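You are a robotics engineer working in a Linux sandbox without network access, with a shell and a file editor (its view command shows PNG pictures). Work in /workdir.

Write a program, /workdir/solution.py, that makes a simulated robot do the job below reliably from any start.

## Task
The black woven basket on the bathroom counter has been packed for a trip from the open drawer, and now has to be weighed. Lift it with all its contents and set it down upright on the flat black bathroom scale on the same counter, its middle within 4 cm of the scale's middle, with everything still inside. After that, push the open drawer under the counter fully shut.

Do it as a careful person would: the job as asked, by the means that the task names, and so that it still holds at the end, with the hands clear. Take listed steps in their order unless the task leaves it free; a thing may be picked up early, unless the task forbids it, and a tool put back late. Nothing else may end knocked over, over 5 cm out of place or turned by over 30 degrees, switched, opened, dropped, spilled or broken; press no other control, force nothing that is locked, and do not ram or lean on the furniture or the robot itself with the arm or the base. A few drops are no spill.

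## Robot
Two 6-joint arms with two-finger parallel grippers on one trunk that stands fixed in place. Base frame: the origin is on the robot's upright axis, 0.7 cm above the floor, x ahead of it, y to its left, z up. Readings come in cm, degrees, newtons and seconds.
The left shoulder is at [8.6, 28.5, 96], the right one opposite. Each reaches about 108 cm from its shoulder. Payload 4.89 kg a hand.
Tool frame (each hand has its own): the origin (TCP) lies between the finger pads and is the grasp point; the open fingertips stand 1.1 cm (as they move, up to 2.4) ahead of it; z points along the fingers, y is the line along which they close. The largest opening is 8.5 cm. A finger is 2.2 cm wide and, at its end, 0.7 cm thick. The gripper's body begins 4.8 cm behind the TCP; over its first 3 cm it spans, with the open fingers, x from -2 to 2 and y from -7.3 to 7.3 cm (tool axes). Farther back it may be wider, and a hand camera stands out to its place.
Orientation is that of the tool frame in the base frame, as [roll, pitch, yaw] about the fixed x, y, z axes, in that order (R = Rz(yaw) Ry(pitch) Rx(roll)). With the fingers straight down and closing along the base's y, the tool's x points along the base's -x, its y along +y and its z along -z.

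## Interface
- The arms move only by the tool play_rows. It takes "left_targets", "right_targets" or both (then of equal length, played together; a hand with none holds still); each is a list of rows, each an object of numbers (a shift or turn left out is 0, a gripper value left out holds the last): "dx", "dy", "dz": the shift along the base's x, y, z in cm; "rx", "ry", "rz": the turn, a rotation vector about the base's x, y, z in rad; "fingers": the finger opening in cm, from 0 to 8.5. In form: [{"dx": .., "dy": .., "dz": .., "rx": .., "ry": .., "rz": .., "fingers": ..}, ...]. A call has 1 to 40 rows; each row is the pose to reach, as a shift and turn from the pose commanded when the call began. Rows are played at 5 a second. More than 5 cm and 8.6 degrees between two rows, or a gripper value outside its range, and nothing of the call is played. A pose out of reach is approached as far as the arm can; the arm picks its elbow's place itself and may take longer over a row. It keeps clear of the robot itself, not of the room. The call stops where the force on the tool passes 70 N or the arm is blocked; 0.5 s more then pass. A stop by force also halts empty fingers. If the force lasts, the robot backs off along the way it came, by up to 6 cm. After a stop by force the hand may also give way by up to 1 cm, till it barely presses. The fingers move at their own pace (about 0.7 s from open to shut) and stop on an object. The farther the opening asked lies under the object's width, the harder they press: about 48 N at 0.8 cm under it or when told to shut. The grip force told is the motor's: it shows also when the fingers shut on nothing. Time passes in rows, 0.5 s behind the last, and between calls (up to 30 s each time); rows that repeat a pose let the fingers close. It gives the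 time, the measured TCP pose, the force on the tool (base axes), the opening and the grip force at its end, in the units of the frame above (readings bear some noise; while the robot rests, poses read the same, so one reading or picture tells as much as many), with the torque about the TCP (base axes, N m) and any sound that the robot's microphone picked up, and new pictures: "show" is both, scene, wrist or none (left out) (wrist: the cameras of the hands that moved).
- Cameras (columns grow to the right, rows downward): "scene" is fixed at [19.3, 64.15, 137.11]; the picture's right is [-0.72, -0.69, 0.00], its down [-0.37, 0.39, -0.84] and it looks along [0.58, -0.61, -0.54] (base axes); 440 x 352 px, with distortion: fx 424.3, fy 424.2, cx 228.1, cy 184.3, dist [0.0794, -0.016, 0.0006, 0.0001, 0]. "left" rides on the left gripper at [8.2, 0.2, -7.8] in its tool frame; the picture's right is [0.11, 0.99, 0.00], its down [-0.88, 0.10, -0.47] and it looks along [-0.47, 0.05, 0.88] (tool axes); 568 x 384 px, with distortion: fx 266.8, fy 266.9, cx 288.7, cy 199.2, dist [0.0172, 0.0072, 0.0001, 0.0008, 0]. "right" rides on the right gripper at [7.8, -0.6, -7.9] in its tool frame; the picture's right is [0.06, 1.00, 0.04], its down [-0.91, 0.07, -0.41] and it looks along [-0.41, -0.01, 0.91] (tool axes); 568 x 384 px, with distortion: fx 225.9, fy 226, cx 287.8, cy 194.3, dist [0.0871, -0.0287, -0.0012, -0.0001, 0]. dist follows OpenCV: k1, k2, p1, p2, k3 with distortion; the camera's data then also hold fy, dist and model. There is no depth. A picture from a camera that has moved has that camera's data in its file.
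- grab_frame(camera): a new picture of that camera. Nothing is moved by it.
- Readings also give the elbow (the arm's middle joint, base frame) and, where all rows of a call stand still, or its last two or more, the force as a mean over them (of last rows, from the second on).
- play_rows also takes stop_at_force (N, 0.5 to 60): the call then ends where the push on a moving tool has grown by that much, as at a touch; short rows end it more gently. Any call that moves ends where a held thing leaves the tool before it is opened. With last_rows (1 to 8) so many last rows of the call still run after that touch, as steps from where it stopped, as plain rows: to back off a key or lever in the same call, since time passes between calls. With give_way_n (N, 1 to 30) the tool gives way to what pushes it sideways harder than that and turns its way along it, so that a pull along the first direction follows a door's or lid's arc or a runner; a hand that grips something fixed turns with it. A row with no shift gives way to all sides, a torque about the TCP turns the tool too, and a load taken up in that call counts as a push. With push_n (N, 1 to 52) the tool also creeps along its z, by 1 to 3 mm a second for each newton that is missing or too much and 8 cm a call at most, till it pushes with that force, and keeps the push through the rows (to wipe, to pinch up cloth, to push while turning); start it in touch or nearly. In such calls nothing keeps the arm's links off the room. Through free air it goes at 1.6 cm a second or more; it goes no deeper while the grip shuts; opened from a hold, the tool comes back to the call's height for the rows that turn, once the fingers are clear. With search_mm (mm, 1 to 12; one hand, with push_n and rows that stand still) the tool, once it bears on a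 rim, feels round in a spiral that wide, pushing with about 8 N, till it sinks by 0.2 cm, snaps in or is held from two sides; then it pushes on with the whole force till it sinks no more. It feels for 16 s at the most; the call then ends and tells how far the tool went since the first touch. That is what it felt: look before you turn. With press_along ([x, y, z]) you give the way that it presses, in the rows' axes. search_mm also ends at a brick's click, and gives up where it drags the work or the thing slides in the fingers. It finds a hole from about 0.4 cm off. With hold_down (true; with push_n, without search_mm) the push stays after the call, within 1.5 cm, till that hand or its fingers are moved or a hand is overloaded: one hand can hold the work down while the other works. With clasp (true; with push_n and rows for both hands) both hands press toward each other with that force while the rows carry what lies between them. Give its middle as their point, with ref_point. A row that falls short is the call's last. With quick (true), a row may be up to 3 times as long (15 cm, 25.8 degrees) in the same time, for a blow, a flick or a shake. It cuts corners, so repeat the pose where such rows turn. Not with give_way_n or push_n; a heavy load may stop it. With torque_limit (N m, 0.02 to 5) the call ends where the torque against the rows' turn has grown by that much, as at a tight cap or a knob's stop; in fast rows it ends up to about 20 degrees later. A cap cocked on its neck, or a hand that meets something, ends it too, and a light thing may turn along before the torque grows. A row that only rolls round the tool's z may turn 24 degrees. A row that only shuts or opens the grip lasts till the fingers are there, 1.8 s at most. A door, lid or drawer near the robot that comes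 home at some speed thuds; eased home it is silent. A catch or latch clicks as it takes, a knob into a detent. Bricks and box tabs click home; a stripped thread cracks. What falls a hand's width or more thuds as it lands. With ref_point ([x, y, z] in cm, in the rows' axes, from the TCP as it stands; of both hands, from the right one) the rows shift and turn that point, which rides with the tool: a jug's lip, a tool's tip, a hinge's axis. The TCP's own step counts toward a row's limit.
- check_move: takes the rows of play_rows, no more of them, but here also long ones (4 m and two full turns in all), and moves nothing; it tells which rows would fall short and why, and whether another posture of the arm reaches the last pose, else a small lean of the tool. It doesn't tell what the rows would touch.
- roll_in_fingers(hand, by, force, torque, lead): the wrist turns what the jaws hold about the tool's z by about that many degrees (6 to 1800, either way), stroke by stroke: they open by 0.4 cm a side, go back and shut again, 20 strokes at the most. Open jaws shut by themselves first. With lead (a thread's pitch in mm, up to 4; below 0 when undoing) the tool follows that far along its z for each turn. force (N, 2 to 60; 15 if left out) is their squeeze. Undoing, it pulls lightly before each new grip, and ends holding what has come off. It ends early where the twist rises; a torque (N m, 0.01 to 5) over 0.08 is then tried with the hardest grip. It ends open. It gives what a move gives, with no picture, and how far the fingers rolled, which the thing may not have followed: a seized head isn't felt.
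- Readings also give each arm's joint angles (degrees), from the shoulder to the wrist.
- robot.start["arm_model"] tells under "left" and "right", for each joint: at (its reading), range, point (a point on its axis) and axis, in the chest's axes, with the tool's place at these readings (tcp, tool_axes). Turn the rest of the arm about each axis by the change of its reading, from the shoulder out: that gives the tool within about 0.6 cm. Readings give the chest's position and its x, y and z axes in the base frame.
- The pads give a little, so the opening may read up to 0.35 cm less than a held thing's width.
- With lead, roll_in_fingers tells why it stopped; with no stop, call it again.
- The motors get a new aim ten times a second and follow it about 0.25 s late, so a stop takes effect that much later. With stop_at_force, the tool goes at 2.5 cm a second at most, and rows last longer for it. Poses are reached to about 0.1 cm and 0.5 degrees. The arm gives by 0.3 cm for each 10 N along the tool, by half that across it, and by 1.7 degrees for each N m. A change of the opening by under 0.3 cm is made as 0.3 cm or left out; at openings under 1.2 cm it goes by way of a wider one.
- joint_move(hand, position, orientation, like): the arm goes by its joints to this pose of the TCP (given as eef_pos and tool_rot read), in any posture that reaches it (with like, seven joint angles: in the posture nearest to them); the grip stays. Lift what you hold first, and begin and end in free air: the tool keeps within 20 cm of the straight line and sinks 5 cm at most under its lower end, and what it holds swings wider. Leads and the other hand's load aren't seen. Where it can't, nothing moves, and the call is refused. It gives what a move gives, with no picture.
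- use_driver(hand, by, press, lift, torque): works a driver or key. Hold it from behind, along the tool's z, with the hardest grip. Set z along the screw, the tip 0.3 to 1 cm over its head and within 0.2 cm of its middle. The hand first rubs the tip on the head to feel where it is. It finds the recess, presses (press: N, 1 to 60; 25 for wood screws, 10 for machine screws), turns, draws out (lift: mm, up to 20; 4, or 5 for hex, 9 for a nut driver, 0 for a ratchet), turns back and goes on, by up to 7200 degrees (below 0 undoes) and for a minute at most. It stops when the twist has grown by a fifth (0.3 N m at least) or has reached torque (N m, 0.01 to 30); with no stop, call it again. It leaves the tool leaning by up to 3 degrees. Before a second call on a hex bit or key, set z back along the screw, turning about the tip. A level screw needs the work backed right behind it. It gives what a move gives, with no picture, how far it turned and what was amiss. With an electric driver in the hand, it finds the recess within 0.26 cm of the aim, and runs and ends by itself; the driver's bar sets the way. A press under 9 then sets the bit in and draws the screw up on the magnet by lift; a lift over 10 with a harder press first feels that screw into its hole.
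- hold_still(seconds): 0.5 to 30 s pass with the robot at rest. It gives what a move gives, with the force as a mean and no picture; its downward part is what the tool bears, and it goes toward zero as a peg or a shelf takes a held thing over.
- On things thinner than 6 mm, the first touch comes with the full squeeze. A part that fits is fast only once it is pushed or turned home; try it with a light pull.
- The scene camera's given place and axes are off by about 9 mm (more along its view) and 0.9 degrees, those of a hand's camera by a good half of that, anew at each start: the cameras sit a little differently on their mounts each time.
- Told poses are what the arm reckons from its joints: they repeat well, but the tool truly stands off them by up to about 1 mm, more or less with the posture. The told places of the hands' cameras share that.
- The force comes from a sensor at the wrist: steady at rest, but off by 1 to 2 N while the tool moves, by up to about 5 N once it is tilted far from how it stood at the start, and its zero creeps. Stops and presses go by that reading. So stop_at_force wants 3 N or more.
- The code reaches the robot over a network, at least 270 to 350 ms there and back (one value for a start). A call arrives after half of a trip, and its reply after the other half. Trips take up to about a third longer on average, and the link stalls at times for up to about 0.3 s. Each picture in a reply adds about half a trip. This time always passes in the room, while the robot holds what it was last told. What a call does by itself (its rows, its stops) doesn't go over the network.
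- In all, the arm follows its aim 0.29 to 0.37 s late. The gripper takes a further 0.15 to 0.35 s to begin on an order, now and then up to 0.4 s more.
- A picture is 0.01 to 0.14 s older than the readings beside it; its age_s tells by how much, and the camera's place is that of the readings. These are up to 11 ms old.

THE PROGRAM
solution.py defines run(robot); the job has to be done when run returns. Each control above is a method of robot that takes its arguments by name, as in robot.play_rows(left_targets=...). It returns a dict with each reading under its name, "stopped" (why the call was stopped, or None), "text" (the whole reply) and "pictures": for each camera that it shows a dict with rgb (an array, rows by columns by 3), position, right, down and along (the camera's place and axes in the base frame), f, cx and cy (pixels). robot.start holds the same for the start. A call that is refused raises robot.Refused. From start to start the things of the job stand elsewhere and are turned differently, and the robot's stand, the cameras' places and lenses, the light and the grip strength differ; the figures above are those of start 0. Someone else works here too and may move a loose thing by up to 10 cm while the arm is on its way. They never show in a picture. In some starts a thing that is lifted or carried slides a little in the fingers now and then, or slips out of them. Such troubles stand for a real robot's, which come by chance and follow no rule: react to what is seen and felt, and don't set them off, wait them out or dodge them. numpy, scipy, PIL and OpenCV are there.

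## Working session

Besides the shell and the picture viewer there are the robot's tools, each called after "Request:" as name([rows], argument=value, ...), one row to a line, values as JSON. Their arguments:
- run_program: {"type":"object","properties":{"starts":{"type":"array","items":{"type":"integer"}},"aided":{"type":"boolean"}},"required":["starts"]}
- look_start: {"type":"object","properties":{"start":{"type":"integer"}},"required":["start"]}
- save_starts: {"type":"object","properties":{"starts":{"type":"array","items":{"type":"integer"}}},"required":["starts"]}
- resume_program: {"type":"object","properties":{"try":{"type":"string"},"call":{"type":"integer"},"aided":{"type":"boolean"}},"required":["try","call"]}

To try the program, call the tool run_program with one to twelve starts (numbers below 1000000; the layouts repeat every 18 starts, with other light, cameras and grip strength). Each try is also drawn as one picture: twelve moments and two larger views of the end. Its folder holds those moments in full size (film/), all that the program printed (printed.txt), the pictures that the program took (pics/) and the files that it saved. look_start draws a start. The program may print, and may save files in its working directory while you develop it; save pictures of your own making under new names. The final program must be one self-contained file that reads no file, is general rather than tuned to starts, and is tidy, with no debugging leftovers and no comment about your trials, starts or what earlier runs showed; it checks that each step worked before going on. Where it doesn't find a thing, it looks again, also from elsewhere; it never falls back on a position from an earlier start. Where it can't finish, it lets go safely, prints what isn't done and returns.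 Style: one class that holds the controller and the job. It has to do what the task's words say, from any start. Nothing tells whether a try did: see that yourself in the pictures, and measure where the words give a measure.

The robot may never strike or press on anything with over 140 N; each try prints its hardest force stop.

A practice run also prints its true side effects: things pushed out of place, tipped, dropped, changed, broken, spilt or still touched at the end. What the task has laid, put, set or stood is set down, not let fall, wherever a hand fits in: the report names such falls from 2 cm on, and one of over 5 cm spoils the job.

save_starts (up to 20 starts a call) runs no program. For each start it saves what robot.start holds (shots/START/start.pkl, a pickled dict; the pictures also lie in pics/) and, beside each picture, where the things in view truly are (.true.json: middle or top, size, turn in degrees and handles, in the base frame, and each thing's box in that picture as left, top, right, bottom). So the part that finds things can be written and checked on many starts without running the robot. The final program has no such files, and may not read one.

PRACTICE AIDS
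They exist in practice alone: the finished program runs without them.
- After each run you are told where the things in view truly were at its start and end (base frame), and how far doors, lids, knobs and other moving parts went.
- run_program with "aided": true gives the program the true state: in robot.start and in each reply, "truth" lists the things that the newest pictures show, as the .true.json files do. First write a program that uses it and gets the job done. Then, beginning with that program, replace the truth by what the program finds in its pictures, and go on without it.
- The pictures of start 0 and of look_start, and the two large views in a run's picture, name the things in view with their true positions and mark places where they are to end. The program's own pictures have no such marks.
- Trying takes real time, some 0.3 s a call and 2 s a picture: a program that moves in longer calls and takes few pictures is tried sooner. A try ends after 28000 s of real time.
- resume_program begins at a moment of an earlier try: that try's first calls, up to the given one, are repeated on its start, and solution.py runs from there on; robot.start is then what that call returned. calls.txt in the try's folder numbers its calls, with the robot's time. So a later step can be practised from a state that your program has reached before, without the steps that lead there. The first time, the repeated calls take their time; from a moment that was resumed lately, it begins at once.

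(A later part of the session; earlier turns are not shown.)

Request:
run_program(starts=[1,3,4,5,6,8,9,10,11,12,13,15], aided=true)

```text
start 1: the program ran to its end; ended at 78 s after 39 calls; force stops 0; side effects: none; picture: runs/008_start1/film.png
truly, at the start (base frame, cm): black woven basket middle [76.4, -28.1, 83.5], turned 169.0 degrees; bathroom scale pan top [89.2, 23.4, 79.4], turned -103.0 degrees; top far right counter drawer middle [79.0, 4.8, 58.4], slid to 9.3 (shut 0.0, open 35.3); vapor rub box middle [74.2, -33.9, 86.5], turned 177.0 degrees; blotting papers box middle [77.1, -23.5, 83.7], turned -105.0 degrees; hairbrush middle [80.0, -24.1, 86.6], turned 73.0 degrees; heat patches box middle [77.1, -24.4, 80.0], turned -101.0 degrees; cotton balls box middle [75.3, -34.1, 80.9], turned 169.0 degrees; room spray can middle [71.0, -49.4, 88.3], turned -98.0 degrees; body mist can middle [79.7, -49.9, 87.3], turned -113.0 degrees; scent refill can middle [92.8, -47.1, 87.8], turned -108.0 degrees; basin stopper middle [96.7, -14.5, 78.4], turned 137.0 degrees
truly, at the end (base frame, cm): black woven basket middle [88.6, 23.1, 85.7], turned 165.0 degrees; top far right counter drawer middle [88.3, 4.3, 58.4], slid to -0.0 (shut 0.0, open 35.3); vapor rub box middle [85.9, 17.4, 88.7], turned 173.0 degrees; room spray can middle [71.0, -49.4, 88.3], turned -98.0 degrees; cotton balls box middle [87.0, 17.2, 83.1], turned 165.0 degrees; body mist can middle [79.7, -49.9, 87.3], turned -113.0 degrees; blotting papers box middle [89.5, 27.7, 85.9], turned -109.0 degrees; bathroom scale middle [87.5, 23.8, 78.3], turned -103.0 degrees
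truly, parts that move: top far right counter drawer slides from 0 (shut) to 353 (open) mm: 93 at the start, 0 to 93 on the way, -0 at the end; soap dispenser pump slides from 0 (shut) to 12 (open) mm: -0 at the start, -0 to -0 on the way, -0 at the end; left arm of the red reading glasses turns from 0 (shut) to 80 (open) degrees: 0 at the start, 0 to 0 on the way, 0 at the end; right arm of the red reading glasses turns from 0 (shut) to 80 (open) degrees: 0 at the start, 0 to 0 on the way, 0 at the end; ultrasonic cleaner start button slides from 0 (shut) to 3 (open) mm: -0 at the start, -0 to -0 on the way, -0 at the end; sensor soap dispenser switch slides from 0 (shut) to 11 (open) mm: 0 at the start, 0 to 0 on the way, 0 at the end; pin tin lid turns from 0 (shut) to 110 (open) degrees: -0 at the start, -0 to -0 on the way, -0 at the end; middle far right counter drawer slides from 0 (shut) to 353 (open) mm: 0 at the start, 0 to 0 on the way, 0 at the end

start 3: the program ran to its end; ended at 76 s after 39 calls; force stops 0; side effects: none; picture: runs/008_start3/film.png
truly, at the start (base frame, cm): black woven basket middle [73.2, -16.0, 82.9], turned -177.0 degrees; bathroom scale pan top [78.8, 20.7, 78.7], turned -88.0 degrees; top far right counter drawer middle [72.7, 16.9, 57.5], slid to 9.43 (shut 0.0, open 35.8); vapor rub box middle [72.4, -22.2, 85.9], turned -169.0 degrees; blotting papers box middle [72.7, -11.3, 83.1], turned -91.0 degrees; hairbrush middle [75.8, -11.2, 86.0], turned 87.0 degrees; cotton balls box middle [73.5, -22.2, 80.3], turned -177.0 degrees; heat patches box middle [73.0, -12.2, 79.3], turned -87.0 degrees; room spray can middle [70.1, -38.6, 87.7], turned -92.0 degrees; bathroom scale middle [77.1, 20.6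, 77.6], turned -88.0 degrees; body mist can middle [78.9, -38.2, 86.8], turned -107.0 degrees; silver ring middle [89.1, 55.7, 77.1], turned -180.0 degrees; soaking bowl middle [72.6, 73.5, 79.6], turned -177.0 degrees
truly, at the end (base frame, cm): black woven basket middle [78.0, 20.7, 85.1], turned -178.0 degrees; top far right counter drawer middle [82.1, 17.3, 57.5], slid to 0.0 (shut 0.0, open 35.8); vapor rub box middle [77.0, 14.4, 88.2], turned -170.0 degrees; blotting papers box middle [77.6, 25.4, 85.3], turned -92.0 degrees; cotton balls box middle [78.1, 14.4, 82.5], turned -178.0 degrees; heat patches box middle [77.8, 24.4, 81.6], turned -88.0 degrees; bathroom scale middle [77.1, 20.6, 77.6], turned -88.0 degrees; hairbrush middle [80.6, 25.4, 88.3], turned 86.0 degrees; room spray can middle [70.1, -38.6, 87.7], turned -92.0 degrees; body mist can middle [78.9, -38.2, 86.8], turned -107.0 degrees; tanning mousse can middle [71.2, -53.3, 86.0], turned -117.0 degrees
truly, parts that move: top far right counter drawer slides from 0 (shut) to 358 (open) mm: 94.3 at the start, -0 to 94.3 on the way, 0 at the end; soap dispenser pump slides from 0 (shut) to 12 (open) mm: -0 at the start, -0 to -0 on the way, -0 at the end; left arm of the red reading glasses turns from 0 (shut) to 80 (open) degrees: 0 at the start, 0 to 0 on the way, 0 at the end; pin tin lid turns from 0 (shut) to 110 (open) degrees: -0 at the start, -0 to -0 on the way, -0 at the end; pin tin lid turns from 0 (shut) to 110 (open) degrees: -0 at the start, -0 to -0 on the way, -0 at the end; pin tin lid turns from 0 (shut) to 110 (open) degrees: -0 at the start, -0 to -0 on the way, -0 at the end; pin tin lid turns from 0 (shut) to 110 (open) degrees: -0 at the start, -0 to -0 on the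 way, -0 at the end; pin tin lid turns from 0 (shut) to 110 (open) degrees: -0 at the start, -0 to -0 on the way, -0 at the end

start 4: the program ran to its end; ended at 80 s after 39 calls; force stops 0; side effects: none; picture: runs/008_start4/film.png
truly, at the start (base frame, cm): black woven basket middle [73.9, -8.2, 92.1], turned -173.0 degrees; bathroom scale pan top [81.3, 28.3, 87.6], turned -82.0 degrees; top far right counter drawer middle [72.5, 27.9, 64.3], slid to 10.32 (shut 0.0, open 39.2); vapor rub box middle [73.5, -15.1, 95.4], turned -165.0 degrees; blotting papers box middle [73.0, -3.1, 92.3], turned -87.0 degrees; hairbrush middle [76.3, -2.8, 95.5], turned 91.0 degrees; bathroom scale middle [79.4, 28.0, 86.3], turned -82.0 degrees; heat patches box middle [73.4, -4.1, 88.2], turned -83.0 degrees; cotton balls box middle [74.7, -15.0, 89.2], turned -173.0 degrees; room spray can middle [72.2, -32.9, 97.4], turned -90.0 degrees
truly, at the end (base frame, cm): black woven basket middle [80.6, 28.3, 94.5], turned -172.0 degrees; top far right counter drawer middle [82.7, 28.8, 64.3], slid to 0.0 (shut 0.0, open 39.2); room spray can middle [72.2, -32.9, 97.4], turned -90.0 degrees; body mist can middle [81.7, -32.1, 96.4], turned -105.0 degrees; tanning mousse can middle [74.1, -48.9, 95.5], turned -115.0 degrees; cotton balls box middle [81.5, 21.5, 91.7], turned -172.0 degrees; heat patches box middle [80.0, 32.4, 90.7], turned -82.0 degrees; bathroom scale middle [79.4, 28.0, 86.3], turned -82.0 degrees; left arm of the red reading glasses middle [78.6, -41.8, 87.5], turned to 0.0 degrees (shut 0.0, open 80.0)
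truly, parts that move: top far right counter drawer slides from 0 (shut) to 392 (open) mm: 103.2 at the start, -0 to 103.2 on the way, 0 at the end; soap dispenser pump slides from 0 (shut) to 13 (open) mm: -0 at the start, -0 to -0 on the way, -0 at the end; left arm of the red reading glasses turns from 0 (shut) to 80 (open) degrees: 0 at the start, 0 to 0 on the way, 0 at the end; pin tin lid turns from 0 (shut) to 110 (open) degrees: -0 at the start, -0 to -0 on the way, -0 at the end

start 5: the program ran to its end; ended at 73 s after 39 calls; force stops 0; side effects: travel shampoo tipped; travel shampoo tipped; picture: runs/008_start5/film.png
truly, at the start (base frame, cm): black woven basket middle [77.9, -24.9, 92.4], turned 177.0 degrees; bathroom scale pan top [91.5, 9.3, 87.9], turned -104.0 degrees; top far right counter drawer middle [82.7, 12.5, 64.6], slid to 10.35 (shut 0.0, open 39.3); vapor rub box middle [76.3, -31.7, 95.8], turned -175.0 degrees; blotting papers box middle [77.9, -19.8, 92.7], turned -97.0 degrees; hairbrush middle [81.2, -20.0, 95.9], turned 81.0 degrees; heat patches box middle [78.1, -20.8, 88.6], turned -93.0 degrees; cotton balls box middle [77.6, -31.8, 89.6], turned 177.0 degrees; room spray can middle [71.7, -47.5, 97.8], turned -100.0 degrees
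truly, at the end (base frame, cm): black woven basket middle [90.5, 9.1, 94.9], turned 165.0 degrees; top far right counter drawer middle [93.0, 11.6, 64.6], slid to -0.0 (shut 0.0, open 39.3); room spray can middle [71.7, -47.5, 97.8], turned -100.0 degrees; body mist can middle [81.3, -48.4, 96.7], turned -115.0 degrees; tanning mousse can middle [70.8, -63.7, 95.9], turned -125.0 degrees; vapor rub box middle [87.6, 2.8, 98.3], turned 173.0 degrees; left arm of the red reading glasses middle [76.5, -57.5, 87.8], turned to 0.0 degrees (shut 0.0, open 80.0)
truly, parts that move: top far right counter drawer slides from 0 (shut) to 393 (open) mm: 103.5 at the start, -0 to 103.5 on the way, -0 at the end; left arm of the red reading glasses turns from 0 (shut) to 80 (open) degrees: 0 at the start, 0 to 0 on the way, 0 at the end; right arm of the red reading glasses turns from 0 (shut) to 80 (open) degrees: 0 at the start, 0 to 0 on the way, 0 at the end; soap dispenser pump slides from 0 (shut) to 13 (open) mm: -0 at the start, -0 to -0 on the way, -0 at the end; pin tin lid turns from 0 (shut) to 110 (open) degrees: -0 at the start, -0 to -0 on the way, -0 at the end

start 6: the program ran to its end; ended at 77 s after 39 calls; force stops 0; side effects: none; picture: runs/008_start6/film.png
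truly, at the start (base frame, cm): black woven basket middle [74.2, -17.8, 81.3], turned -180.0 degrees; bathroom scale pan top [84.7, 33.8, 77.3], turned -83.0 degrees; top far right counter drawer middle [75.4, 14.7, 56.4], slid to 9.26 (shut 0.0, open 35.2); vapor rub box middle [73.2, -23.9, 84.3], turned -172.0 degrees; hairbrush middle [77.0, -13.2, 84.4], turned 84.0 degrees; blotting papers box middle [74.0, -13.2, 81.5], turned -94.0 degrees; cotton balls box middle [74.3, -23.9, 78.7], turned -180.0 degrees; heat patches box middle [74.2, -14.1, 77.8], turned -90.0 degrees; room spray can middle [71.9, -39.7, 86.1], turned -93.0 degrees; body mist can middle [80.5, -39.5, 85.1], turned -108.0 degrees; bathroom scale middle [83.0, 33.6, 76.2], turned -83.0 degrees; scent refill can middle [93.3, -35.7, 85.6], turned -103.0 degrees; basin stopper middle [88.7, -4.5, 76.2], turned -121.0 degrees
truly, at the end (base frame, cm): black woven basket middle [84.1, 33.5, 83.5], turned -175.0 degrees; top far right counter drawer middle [84.6, 15.0, 56.4], slid to 0.0 (shut 0.0, open 35.2); vapor rub box middle [83.5, 27.4, 86.5], turned -167.0 degrees; room spray can middle [71.9, -39.7, 86.1], turned -93.0 degrees; cotton balls box middle [84.7, 27.5, 81.0], turned -175.0 degrees; blotting papers box middle [83.4, 38.1, 83.7], turned -89.0 degrees; bathroom scale middle [83.0, 33.6, 76.2], turned -83.0 degrees; heat patches box middle [83.7, 37.2, 80.0], turned -85.0 degrees; body mist can middle [80.5, -39.5, 85.1], turned -108.0 degrees
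truly, parts that move: top far right counter drawer slides from 0 (shut) to 352 (open) mm: 92.6 at the start, -0 to 92.6 on the way, 0 at the end; soap dispenser pump slides from 0 (shut) to 12 (open) mm: -0 at the start, -0 to -0 on the way, -0 at the end; left arm of the red reading glasses turns from 0 (shut) to 80 (open) degrees: 0 at the start, 0 to 0 on the way, 0 at the end; right arm of the red reading glasses turns from 0 (shut) to 80 (open) degrees: 0 at the start, 0 to 0 on the way, 0 at the end; pin tin lid turns from 0 (shut) to 110 (open) degrees: -0 at the start, -0 to -0 on the way, -0 at the end; top right counter drawer slides from 0 (shut) to 352 (open) mm: 0 at the start, 0 to 0 on the way, 0 at the end; ultrasonic cleaner start button slides from 0 (shut) to 3 (open) mm: -0 at the start, -0 to -0 on the way, -0 at the end; ultrasonic cleaner lid turns from 0 (shut) to 105 (open) degrees: -0 at the start, -0 to -0 on the way, -0 at the end

start 8: the program ran to its end; ended at 75 s after 39 calls; force stops 0; side effects: travel shampoo tipped; travel shampoo tipped; travel shampoo tipped; picture: runs/008_start8/film.png
truly, at the start (base frame, cm): black woven basket middle [76.6, -17.6, 81.8], turned -180.0 degrees; bathroom scale pan top [86.1, 23.8, 77.8], turned -102.0 degrees; top far right counter drawer middle [77.8, 14.5, 56.8], slid to 9.31 (shut 0.0, open 35.4); vapor rub box middle [75.5, -23.8, 84.8], turned -172.0 degrees; bathroom scale middle [84.4, 24.2, 76.6], turned -102.0 degrees; room spray can middle [72.8, -40.1, 86.6], turned -95.0 degrees; blotting papers box middle [76.4, -13.0, 82.0], turned -94.0 degrees; hairbrush middle [79.4, -13.1, 84.9], turned 84.0 degrees; cotton balls box middle [76.6, -23.8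, 79.3], turned -180.0 degrees; heat patches box middle [76.6, -13.9, 78.3], turned -90.0 degrees; body mist can middle [81.5, -40.1, 85.7], turned -110.0 degrees
truly, at the end (base frame, cm): black woven basket middle [85.3, 23.6, 84.0], turned 168.0 degrees; top far right counter drawer middle [87.2, 14.5, 56.8], slid to 0.0 (shut 0.0, open 35.4); vapor rub box middle [82.9, 17.8, 87.1], turned 175.0 degrees; cotton balls box middle [84.0, 17.6, 81.5], turned 167.0 degrees; room spray can middle [72.8, -40.1, 86.6], turned -95.0 degrees; blotting papers box middle [86.2, 28.2, 84.3], turned -107.0 degrees; bathroom scale middle [84.4, 24.2, 76.6], turned -102.0 degrees; heat patches box middle [86.1, 27.2, 80.6], turned -103.0 degrees; body mist can middle [81.5, -40.1, 85.7], turned -110.0 degrees; hairbrush middle [89.1, 27.4, 87.2], turned 71.0 degrees
truly, parts that move: top far right counter drawer slides from 0 (shut) to 354 (open) mm: 93.1 at the start, 0 to 93.1 on the way, 0 at the end; left arm of the red reading glasses turns from 0 (shut) to 80 (open) degrees: 0 at the start, 0 to 0 on the way, 0 at the end; right arm of the red reading glasses turns from 0 (shut) to 80 (open) degrees: 0 at the start, 0 to 0 on the way, 0 at the end; pin tin lid turns from 0 (shut) to 110 (open) degrees: -0 at the start, -0 to -0 on the way, -0 at the end; soap dispenser pump slides from 0 (shut) to 12 (open) mm: -0 at the start, -0 to -0 on the way, -0 at the end; ultrasonic cleaner start button slides from 0 (shut) to 3 (open) mm: -0 at the start, -0 to -0 on the way, -0 at the end; pin tin lid turns from 0 (shut) to 110 (open) degrees: -0 at the start, -0 to -0 on the way, -0 at the end; pin tin lid turns from 0 (shut) to 110 (open) degrees: -0 at the start, -0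 to -0 on the way, -0 at the end

start 9: the program ran to its end; ended at 74 s after 39 calls; force stops 0; side effects: none; picture: runs/008_start9/film.png
truly, at the start (base frame, cm): black woven basket middle [74.4, -29.6, 92.4], turned 178.0 degrees; bathroom scale pan top [90.0, 14.2, 87.8], turned -115.0 degrees; top far right counter drawer middle [79.7, 7.7, 64.2], slid to 10.47 (shut 0.0, open 39.8); blotting papers box middle [74.4, -24.3, 92.7], turned -96.0 degrees; hairbrush middle [77.8, -24.6, 95.9], turned 82.0 degrees; vapor rub box middle [72.9, -36.4, 95.8], turned -174.0 degrees; heat patches box middle [74.6, -25.4, 88.5], turned -92.0 degrees; cotton balls box middle [74.1, -36.5, 89.5], turned 178.0 degrees; room spray can middle [68.1, -52.8, 97.8], turned -100.0 degrees
truly, at the end (base frame, cm): black woven basket middle [89.2, 14.3, 94.9], turned 155.0 degrees; top far right counter drawer middle [90.1, 6.7, 64.2], slid to 0.0 (shut 0.0, open 39.8); room spray can middle [68.1, -52.8, 97.8], turned -100.0 degrees; body mist can middle [77.8, -53.9, 96.7], turned -115.0 degrees; vapor rub box middle [85.1, 8.5, 98.3], turned 163.0 degrees; cotton balls box middle [86.2, 8.0, 92.0], turned 155.0 degrees
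truly, parts that move: top far right counter drawer slides from 0 (shut) to 398 (open) mm: 104.7 at the start, -0 to 104.7 on the way, 0 at the end; soap dispenser pump slides from 0 (shut) to 14 (open) mm: -0 at the start, -0 to -0 on the way, -0 at the end; left arm of the red reading glasses turns from 0 (shut) to 80 (open) degrees: 0 at the start, 0 to 0 on the way, 0 at the end; right arm of the red reading glasses turns from 0 (shut) to 80 (open) degrees: 0 at the start, 0 to 0 on the way, 0 at the end; pin tin lid turns from 0 (shut) to 110 (open) degrees: -0 at the start, -0 to -0 on the way, -0 at the end; ultrasonic cleaner start button slides from 0 (shut) to 4 (open) mm: -0 at the start, -0 to -0 on the way, -0 at the end; pin tin lid turns from 0 (shut) to 110 (open) degrees: -0 at the start, -0 to -0 on the way, -0 at the end; pin tin lid turns from 0 (shut) to 110 (open) degrees: -0 at the start, -0 to -0 on the way, -0 at the end

start 10: the program ran to its end; ended at 78 s after 39 calls; force stops 0; side effects: none; picture: runs/008_start10/film.png
truly, at the start (base frame, cm): black woven basket middle [72.3, -21.9, 85.5], turned -179.0 degrees; bathroom scale pan top [80.6, 30.6, 81.3], turned -102.0 degrees; top far right counter drawer middle [72.4, 12.9, 59.5], slid to 9.67 (shut 0.0, open 36.8); vapor rub box middle [71.3, -28.3, 88.6], turned -171.0 degrees; blotting papers box middle [72.0, -17.0, 85.7], turned -93.0 degrees; hairbrush middle [75.1, -17.1, 88.7], turned 85.0 degrees; heat patches box middle [72.2, -18.0, 81.9], turned -89.0 degrees; cotton balls box middle [72.4, -28.2, 82.8], turned -179.0 degrees; bathroom scale middle [78.9, 30.9, 80.1], turned -102.0 degrees; room spray can middle [69.1, -44.0, 90.5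], turned -93.0 degrees; body mist can middle [78.1, -43.8, 89.5], turned -108.0 degrees
truly, at the end (base frame, cm): black woven basket middle [79.8, 30.4, 87.8], turned 167.0 degrees; top far right counter drawer middle [82.1, 13.2, 59.5], slid to 0.0 (shut 0.0, open 36.8); vapor rub box middle [77.3, 24.5, 91.0], turned 175.0 degrees; cotton balls box middle [78.5, 24.2, 85.2], turned 167.0 degrees; room spray can middle [69.1, -44.0, 90.5], turned -93.0 degrees; bathroom scale middle [78.9, 30.9, 80.1], turned -102.0 degrees; blotting papers box middle [80.8, 35.3, 88.1], turned -106.0 degrees; body mist can middle [78.1, -43.8, 89.5], turned -108.0 degrees; heat patches box middle [80.8, 34.3, 84.2], turned -102.0 degrees; tanning mousse can middle [70.2, -59.1, 88.7], turned -118.0 degrees
truly, parts that move: top far right counter drawer slides from 0 (shut) to 368 (open) mm: 96.7 at the start, -0 to 96.7 on the way, 0 at the end; soap dispenser pump slides from 0 (shut) to 13 (open) mm: -0 at the start, -0 to -0 on the way, -0 at the end; left arm of the red reading glasses turns from 0 (shut) to 80 (open) degrees: 0 at the start, 0 to 0 on the way, 0 at the end; right arm of the red reading glasses turns from 0 (shut) to 80 (open) degrees: 0 at the start, 0 to 0 on the way, 0 at the end; pin tin lid turns from 0 (shut) to 110 (open) degrees: -0 at the start, -0 to -0 on the way, -0 at the end; top right counter drawer slides from 0 (shut) to 368 (open) mm: 0 at the start, 0 to 0 on the way, 0 at the end; ultrasonic cleaner start button slides from 0 (shut) to 3 (open) mm: -0 at the start, -0 to -0 on the way, -0 at the end; sensor soap dispenser switch slides from 0 (shut) to 12 (open) mm: 0 at the start, 0 to 0 on the way, 0 at the end

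start 11: the program ran to its end; ended at 76 s after 39 calls; force stops 0; side effects: none; picture: runs/008_start11/film.png
truly, at the start (base frame, cm): black woven basket middle [68.5, -27.0, 81.3], turned 176.0 degrees; bathroom scale pan top [79.6, 14.2, 77.3], turned -93.0 degrees; top far right counter drawer middle [71.2, 6.2, 56.5], slid to 9.21 (shut 0.0, open 35.0); vapor rub box middle [66.9, -33.0, 84.3], turned -176.0 degrees; hairbrush middle [71.5, -22.6, 84.4], turned 80.0 degrees; blotting papers box middle [68.6, -22.4, 81.5], turned -98.0 degrees; cotton balls box middle [68.0, -33.0, 78.7], turned 176.0 degrees; heat patches box middle [68.7, -23.3, 77.8], turned -94.0 degrees; room spray can middle [63.3, -47.4, 86.0], turned -98.0 degrees; body mist can middle [71.9, -47.9, 85.1], turned -113.0 degrees; bathroom scale middle [77.9, 14.3, 76.2], turned -93.0 degrees; scent refill can middle [84.8, -45.2, 85.6], turned -108.0 degrees; left arm of the red reading glasses middle [67.9, -56.1, 77.2], turned to 0.0 degrees (shut 0.0, open 80.0); basin stopper middle [90.8, -14.6, 76.3], turned -148.0 degrees; tanning mousse can middle [63.0, -61.8, 84.4], turned -123.0 degrees; right arm of the red reading glasses middle [79.1, -59.1, 77.2], turned to 0.0 degrees (shut 0.0, open 80.0)
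truly, at the end (base frame, cm): black woven basket middle [79.1, 14.0, 83.5], turned 176.0 degrees; top far right counter drawer middle [80.4, 5.8, 56.5], slid to -0.0 (shut 0.0, open 35.0); vapor rub box middle [77.6, 7.9, 86.5], turned -177.0 degrees; blotting papers box middle [79.7, 18.3, 83.7], turned -99.0 degrees; heat patches box middle [79.6, 17.5, 80.0], turned -94.0 degrees; cotton balls box middle [78.7, 7.8, 80.9], turned 175.0 degrees; bathroom scale middle [77.9, 14.3, 76.2], turned -93.0 degrees; hairbrush middle [82.6, 17.9, 86.6], turned 80.0 degrees; room spray can middle [63.3, -47.4, 86.0], turned -98.0 degrees; body mist can middle [71.9, -47.9, 85.1], turned -113.0 degrees
truly, parts that move: top far right counter drawer slides from 0 (shut) to 350 (open) mm: 92.1 at the start, -0 to 92.1 on the way, -0 at the end; left arm of the red reading glasses turns from 0 (shut) to 80 (open) degrees: 0 at the start, 0 to 0 on the way, 0 at the end; right arm of the red reading glasses turns from 0 (shut) to 80 (open) degrees: 0 at the start, 0 to 0 on the way, 0 at the end; soap dispenser pump slides from 0 (shut) to 12 (open) mm: -0 at the start, -0 to -0 on the way, -0 at the end; pin tin lid turns from 0 (shut) to 110 (open) degrees: -0 at the start, -0 to -0 on the way, -0 at the end; basin faucet lever turns from 0 (shut) to 30 (open) degrees: -0 at the start, -0 to -0 on the way, -0 at the end; pin tin lid turns from 0 (shut) to 110 (open) degrees: -0 at the start, -0 to -0 on the way, -0 at the end; pin tin lid turns from 0 (shut) to 110 (open) degrees: -0 at the start, -0 to -0 on the way, -0 at the end

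start 12: the program ran to its end; ended at 78 s after 39 calls; force stops 0; side effects: none; picture: runs/008_start12/film.png
truly, at the start (base frame, cm): black woven basket middle [77.0, -13.9, 86.2], turned -178.0 degrees; bathroom scale pan top [87.2, 20.2, 81.9], turned -89.0 degrees; top far right counter drawer middle [78.6, 19.9, 59.9], slid to 9.75 (shut 0.0, open 37.0); vapor rub box middle [76.1, -20.4, 89.3], turned -170.0 degrees; blotting papers box middle [76.6, -9.1, 86.4], turned -92.0 degrees; hairbrush middle [79.7, -9.0, 89.4], turned 86.0 degrees; heat patches box middle [76.8, -10.0, 82.5], turned -88.0 degrees; cotton balls box middle [77.2, -20.3, 83.5], turned -178.0 degrees; room spray can middle [74.3, -37.3, 91.2], turned -94.0 degrees; body mist can middle [83.4, -37.2, 90.2], turned -109.0 degrees
truly, at the end (base frame, cm): black woven basket middle [86.5, 20.0, 88.5], turned 180.0 degrees; top far right counter drawer middle [88.4, 20.1, 59.9], slid to 0.0 (shut 0.0, open 37.0); room spray can middle [74.3, -37.3, 91.2], turned -94.0 degrees; vapor rub box middle [85.3, 13.5, 91.7], turned -172.0 degrees; body mist can middle [83.4, -37.2, 90.2], turned -109.0 degrees; blotting papers box middle [86.3, 24.8, 88.7], turned -94.0 degrees; cotton balls box middle [86.5, 13.5, 85.8], turned 180.0 degrees; heat patches box middle [86.5, 23.9, 84.8], turned -90.0 degrees; tanning mousse can middle [75.1, -52.5, 89.4], turned -119.0 degrees; bathroom scale middle [85.5, 20.1, 80.7], turned -89.0 degrees; hairbrush middle [89.4, 24.7, 91.8], turned 84.0 degrees
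truly, parts that move: top far right counter drawer slides from 0 (shut) to 370 (open) mm: 97.5 at the start, -0 to 97.5 on the way, 0 at the end; left arm of the red reading glasses turns from 0 (shut) to 80 (open) degrees: 0 at the start, 0 to 0 on the way, 0 at the end; right arm of the red reading glasses turns from 0 (shut) to 80 (open) degrees: 0 at the start, 0 to 0 on the way, 0 at the end; pin tin lid turns from 0 (shut) to 110 (open) degrees: -0 at the start, -0 to -0 on the way, -0 at the end; soap dispenser pump slides from 0 (shut) to 13 (open) mm: -0 at the start, -0 to -0 on the way, -0 at the end; pin tin lid turns from 0 (shut) to 110 (open) degrees: -0 at the start, -0 to -0 on the way, -0 at the end; pin tin lid turns from 0 (shut) to 110 (open) degrees: -0 at the start, -0 to -0 on the way, -0 at the end; pin tin lid turns from 0 (shut) to 110 (open) degrees: -0 at the start, -0 to -0 on the way, -0 at the end

start 13: the program ran to its end; ended at 77 s after 39 calls; force stops 0; side effects: none; picture: runs/008_start13/film.png
truly, at the start (base frame, cm): black woven basket middle [75.9, -18.9, 95.5], turned -180.0 degrees; bathroom scale pan top [82.3, 23.6, 90.9], turned -86.0 degrees; top far right counter drawer middle [76.4, 20.3, 66.8], slid to 10.66 (shut 0.0, open 40.5); vapor rub box middle [74.6, -26.0, 99.0], turned -172.0 degrees; blotting papers box middle [75.6, -13.6, 95.8], turned -94.0 degrees; hairbrush middle [79.1, -13.7, 99.1], turned 84.0 degrees; heat patches box middle [75.9, -14.7, 91.5], turned -90.0 degrees; bathroom scale middle [80.4, 23.5, 89.6], turned -86.0 degrees; cotton balls box middle [75.9, -26.0, 92.6], turned -180.0 degrees
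truly, at the end (base frame, cm): black woven basket middle [81.8, 23.4, 98.1], turned -177.0 degrees; top far right counter drawer middle [87.1, 20.7, 66.8], slid to 0.0 (shut 0.0, open 40.5); room spray can middle [73.1, -42.4, 101.0], turned -93.0 degrees; body mist can middle [83.0, -42.1, 99.9], turned -108.0 degrees; vapor rub box middle [81.2, 16.0, 101.5], turned -171.0 degrees; cotton balls box middle [82.2, 16.1, 95.1], turned -178.0 degrees; blotting papers box middle [82.3, 28.2, 98.3], turned -93.0 degrees; tanning mousse can middle [74.3, -59.1, 99.1], turned -118.0 degrees; bathroom scale middle [80.4, 23.5, 89.6], turned -86.0 degrees; heat patches box middle [82.0, 27.2, 94.1], turned -87.0 degrees; hairbrush middle [85.8, 28.1, 101.7], turned 85.0 degrees; left arm of the red reading glasses middle [79.2, -52.0, 90.8], turned to 0.0 degrees (shut 0.0, open 80.0); scent refill can middle [97.6, -37.6, 100.5], turned -103.0 degrees
truly, parts that move: top far right counter drawer slides from 0 (shut) to 405 (open) mm: 106.6 at the start, -0 to 106.6 on the way, 0 at the end; left arm of the red reading glasses turns from 0 (shut) to 80 (open) degrees: 0 at the start, 0 to 0 on the way, 0 at the end; soap dispenser pump slides from 0 (shut) to 14 (open) mm: -0 at the start, -0 to -0 on the way, -0 at the end; right arm of the red reading glasses turns from 0 (shut) to 80 (open) degrees: 0 at the start, 0 to 0 on the way, 0 at the end; pin tin lid turns from 0 (shut) to 110 (open) degrees: -0 at the start, -0 to -0 on the way, -0 at the end; pin tin lid turns from 0 (shut) to 110 (open) degrees: -0 at the start, -0 to -0 on the way, -0 at the end; pin tin lid turns from 0 (shut) to 110 (open) degrees: -0 at the start, -0 to -0 on the way, -0 at the end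; pin tin lid turns from 0 (shut) to 110 (open) degrees: -0 at the start, -0 to -0 on the way, -0 at the end

start 15: the program ran to its end; ended at 74 s after 39 calls; force stops 0; side effects: none; picture: runs/008_start15/film.png
truly, at the start (base frame, cm): black woven basket middle [79.6, -14.9, 92.8], turned -174.0 degrees; bathroom scale pan top [81.3, 27.6, 88.3], turned -64.0 degrees; top far right counter drawer middle [77.6, 23.0, 64.6], slid to 10.47 (shut 0.0, open 39.8); vapor rub box middle [79.0, -21.9, 96.2], turned -166.0 degrees; blotting papers box middle [78.9, -9.7, 93.1], turned -88.0 degrees; hairbrush middle [82.2, -9.5, 96.3], turned 90.0 degrees; heat patches box middle [79.2, -10.8, 88.9], turned -84.0 degrees; cotton balls box middle [80.2, -21.8, 89.9], turned -174.0 degrees; room spray can middle [78.8, -38.6, 98.2], turned -89.0 degrees; body mist can middle [88.5, -37.6, 97.2], turned -104.0 degrees; bathroom scale middle [79.6, 26.8, 87.0], turned -64.0 degrees
truly, at the end (base frame, cm): black woven basket middle [80.5, 27.6, 95.3], turned -154.0 degrees; top far right counter drawer middle [88.0, 24.2, 64.6], slid to -0.0 (shut 0.0, open 39.8); room spray can middle [78.8, -38.6, 98.2], turned -89.0 degrees; blotting papers box middle [78.0, 32.2, 95.6], turned -68.0 degrees; vapor rub box middle [82.3, 20.8, 98.7], turned -146.0 degrees; heat patches box middle [78.7, 31.4, 91.4], turned -64.0 degrees; hairbrush middle [81.1, 33.6, 98.8], turned 110.0 degrees; body mist can middle [88.5, -37.6, 97.2], turned -104.0 degrees; bathroom scale middle [79.6, 26.8, 87.0], turned -64.0 degrees; cotton balls box middle [83.4, 21.4, 92.4], turned -154.0 degrees; tanning mousse can middle [81.1, -54.9, 96.3], turned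 -114.0 degrees
truly, parts that move: top far right counter drawer slides from 0 (shut) to 398 (open) mm: 104.7 at the start, -0 to 104.7 on the way, -0 at the end; left arm of the red reading glasses turns from 0 (shut) to 80 (open) degrees: 0 at the start, 0 to 0 on the way, 0 at the end; soap dispenser pump slides from 0 (shut) to 14 (open) mm: -0 at the start, -0 to -0 on the way, -0 at the end; right arm of the red reading glasses turns from 0 (shut) to 80 (open) degrees: 0 at the start, 0 to 0 on the way, 0 at the end; pin tin lid turns from 0 (shut) to 110 (open) degrees: -0 at the start, -0 to -0 on the way, -0 at the end; pin tin lid turns from 0 (shut) to 110 (open) degrees: -0 at the start, -0 to -0 on the way, -0 at the end; pin tin lid turns from 0 (shut) to 110 (open) degrees: -0 at the start, -0 to -0 on the way, -0 at the end; pin tin lid turns from 0 (shut) to 110 (open) degrees: -0 at the start, -0 to -0 on the way, -0 at the end
```

```bash
cd /workdir; for d in runs/008*; do echo $d $(grep -c '^D ' $d/log.txt); grep -E '^(F|I) |heard|reach|left the|leaves' $d/log.txt | tr -d ',' | cut -c1-260; done
```

```text
runs/008_start1 1
F 32.6 [76.5 -28.3 87.6] 168.0 0 81.3 S [89.2 23.4] -103.0 [-1.2 -6.1] [2.7 4.7] [67.37 -26.81 89.97] [-0.5 1.1 -7.9] [-0.11 0.63 -0.02] 0.68 49.7 
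I 50.4 [88.6 23.1 85.7] 165.0 0 79.4 S [89.2 23.4] -103.0 [-1.1 -6.2] [2.6 4.5] [80.59 27.09 112.69] [-0.4 1.6 -0.3] [-0.22 -0.08 -0.05] 8.47 0.0 
push 68.9 [88.6 23.1 85.7] 165.0 0 79.4 S [89.2 23.4] -103.0 [-1.1 -6.2] [2.6 4.5] [69.55 5.3 66.41] [-1.5 2.9 0.7] [-0.2 0.01 -0.35] 0.0 40.5  heard: thud
runs/008_start10 1
F 32.4 [72.3 -21.9 89.8] -179.0 0 83.1 S [80.6 30.6] -102.0 [-1.1 -6.4] [3.1 4.9] [62.81 -22.58 92.23] [0.5 0.2 -7.8] [-0.16 0.88 -0.06] 0.72 76.9 
I 50.5 [79.8 30.4 87.8] 167.0 0 81.3 S [80.6 30.6] -102.0 [-1.1 -6.3] [3.0 5.0] [71.79 34.39 114.96] [0.7 -0.5 -0.6] [0.01 0.07 -0.06] 8.47 0.0 
runs/008_start11 1
F 32.0 [68.7 -27.2 85.3] 175.0 0 79.0 S [79.6 14.2] -93.0 [-1.1 -6.2] [3.1 4.2] [59.56 -26.89 87.79] [0.6 0.0 -8.7] [-0.04 0.86 -0.02] 0.69 62.5 
I 50.0 [79.1 14.0 83.5] 176.0 0 77.3 S [79.6 14.2] -93.0 [-1.1 -6.2] [3.2 4.1] [71.18 17.98 110.47] [0.6 -0.2 0.3] [0.05 0.09 -0.03] 8.53 0.1 
runs/008_start12 1
F 32.4 [77.0 -14.1 90.3] -178.0 0 83.6 S [87.2 20.2] -89.0 [-1.2 -6.4] [3.0 4.8] [67.42 -14.75 92.99] [-0.3 0.4 -6.8] [-0.16 0.58 -0.03] 0.7 64.8 
I 50.5 [86.5 20.0 88.5] 180.0 0 81.9 S [87.2 20.2] -89.0 [-1.2 -6.5] [2.9 4.7] [78.5 23.98 115.75] [0.5 0.7 0.5] [-0.06 0.06 -0.09] 8.51 0.1 
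push 72.6 [86.5 20.0 88.5] 180.0 0 81.9 S [87.2 20.2] -89.0 [-1.2 -6.5] [2.9 4.7] [70.43 19.81 68.17] [-0.8 1.5 2.2] [-0.04 0.27 -0.21] 0.0 52.3 stopped in row 15 (left hand): TOUCH heard: thud
runs/008_start13 1
F 31.1 [75.9 -19.1 99.5] 179.0 0 92.2 S [82.3 23.6] -86.0 [-0.9 -7.3] [4.3 4.6] [65.24 -19.43 103.05] [1.3 0.1 -8.7] [-0.14 0.97 -0.04] 0.8 70.0 
I 48.7 [81.8 23.4 98.1] -177.0 0 90.9 S [82.3 23.6] -86.0 [-1.0 -7.4] [4.2 4.5] [73.84 27.44 125.71] [0.1 -0.1 -0.7] [-0.07 -0.07 0.02] 8.53 0.1 
push 71.3 [81.8 23.4 98.1] -177.0 0 90.9 S [82.3 23.6] -86.0 [-1.0 -7.4] [4.2 4.5] [67.7 19.95 75.47] [0.7 -0.4 -1.3] [0.02 0.0 0.05] 0.0 59.9 stopped in row 22 (left hand): TOUCH heard: thud
runs/008_start15 1
F 29.3 [79.7 -14.8 97.0] -174.0 0 89.9 S [81.3 27.6] -64.0 [-1.4 -6.9] [3.1 5.1] [69.39 -16.47 100.1] [-0.7 0.4 -7.0] [-0.25 0.56 0.02] 0.81 89.0 
I 46.5 [80.5 27.6 95.3] -154.0 0 88.3 S [81.3 27.6] -64.0 [-1.4 -6.9] [3.2 5.1] [72.43 31.58 122.9] [-0.6 0.5 -0.6] [-0.1 -0.09 0.02] 8.53 0.0 
runs/008_start3 1
F 31.3 [73.3 -16.0 87.1] -177.0 1 80.5 S [78.8 20.7] -88.0 [-1.1 -6.3] [2.8 4.6] [64.06 -16.97 89.42] [-0.4 -0.4 -7.2] [-0.09 0.54 0.01] 0.68 90.6 
I 49.1 [78.0 20.7 85.1] -178.0 0 78.7 S [78.8 20.7] -88.0 [-1.2 -6.3] [2.8 4.6] [70.01 24.65 112.19] [-0.7 -0.8 -0.9] [0.07 -0.08 0.06] 8.52 0.0 
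push 70.4 [78.0 20.7 85.1] -178.0 0 78.7 S [78.8 20.7] -88.0 [-1.2 -6.3] [2.8 4.6] [64.69 16.58 65.52] [-1.7 1.1 -3.8] [-0.01 -0.39 -0.04] 0.0 67.1 stopped in row 13 (left hand): TOUCH heard: thud
runs/008_start4 1
F 32.3 [74.0 -8.3 96.5] -173.0 0 89.4 S [81.3 28.3] -82.0 [-1.2 -6.8] [3.1 5.1] [63.83 -10.03 99.31] [0.8 0.8 -5.4] [-0.22 0.66 -0.09] 0.75 32.4 
I 51.6 [80.6 28.3 94.5] -172.0 0 87.6 S [81.3 28.3] -82.0 [-1.3 -6.9] [3.1 5.0] [72.61 32.26 122.03] [0.7 0.5 0.2] [-0.04 0.11 -0.09] 8.48 0.0 
push 74.1 [80.6 28.3 94.5] -172.0 0 87.6 S [81.3 28.3] -82.0 [-1.3 -6.9] [3.1 5.0] [63.9 27.21 72.75] [0.8 2.5 1.0] [-0.16 0.31 -0.27] 0.0 27.3 stopped in row 19 (left hand): TOUCH heard: thud
runs/008_start5 1
F 29.0 [77.8 -25.0 96.7] 177.0 0 89.6 S [91.5 9.3] -104.0 [-1.2 -6.9] [3.1 5.1] [67.53 -24.9 99.76] [-0.9 0.1 -6.2] [-0.06 0.52 -0.01] 0.76 87.2 
I 46.0 [90.5 9.1 94.9] 165.0 0 87.9 S [91.5 9.3] -104.0 [-1.2 -6.8] [3.2 5.2] [82.51 13.07 122.48] [-1.0 -0.5 1.0] [0.1 -0.16 0.02] 8.52 0.0 
push 67.9 [90.5 9.1 94.9] 165.0 0 87.9 S [91.5 9.3] -104.0 [-1.2 -6.8] [3.2 5.2] [74.19 13.2 73.1] [-2.4 -0.2 4.4] [0.05 0.24 -0.01] 0.0 66.2 stopped in row 19 (left hand): TOUCH heard: thud
runs/008_start6 1
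F 31.9 [74.2 -18.0 85.6] 180.0 0 79.2 S [84.7 33.8] -83.0 [-1.1 -6.0] [2.8 4.6] [65.14 -18.36 87.9] [0.4 1.1 -8.4] [-0.3 0.55 -0.02] 0.68 37.9 
I 49.5 [84.1 33.5 83.5] -175.0 0 77.3 S [84.7 33.8] -83.0 [-1.1 -6.0] [2.7 4.6] [76.1 37.43 110.54] [0.5 1.4 -2.7] [-0.33 -0.08 -0.04] 8.53 0.2 
runs/008_start8 1
F 30.8 [76.7 -17.7 86.0] 180.0 0 79.6 S [86.1 23.8] -102.0 [-1.1 -6.2] [2.9 4.5] [67.51 -18.13 88.31] [0.4 -0.6 -8.0] [-0.04 0.66 0.03] 0.69 43.2 
I 48.4 [85.3 23.6 84.0] 168.0 0 77.8 S [86.1 23.8] -102.0 [-1.1 -6.2] [2.9 4.5] [77.35 27.6 111.15] [0.0 -0.4 -0.5] [-0.01 -0.07 0.06] 8.49 0.0 
push 65.9 [85.3 23.6 84.0] 168.0 0 77.8 S [86.1 23.8] -102.0 [-1.1 -6.2] [2.9 4.5] [68.38 14.49 64.71] [0.1 -2.1 0.7] [0.03 0.14 0.35] 0.0 33.2  heard: thud
runs/008_start9 1
F 29.9 [74.5 -29.5 96.6] 178.0 0 89.5 S [90.0 14.2] -115.0 [-1.4 -7.0] [3.1 5.1] [64.01 -29.67 99.66] [-1.6 1.3 -6.2] [-0.24 0.45 -0.01] 0.79 91.6 
I 46.7 [89.2 14.3 94.9] 155.0 0 87.8 S [90.0 14.2] -115.0 [-1.3 -7.0] [3.3 5.1] [81.19 18.24 122.51] [-2.1 1.0 -0.3] [-0.16 -0.28 0.04] 8.5 0.1 
push 68.8 [89.2 14.3 94.9] 155.0 0 87.8 S [90.0 14.2] -115.0 [-1.3 -7.0] [3.3 5.1] [71.11 8.47 72.79] [-1.3 4.2 -1.8] [-0.29 -0.32 -0.56] 0.0 71.0 stopped in row 20 (left hand): TOUCH heard: thud
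```

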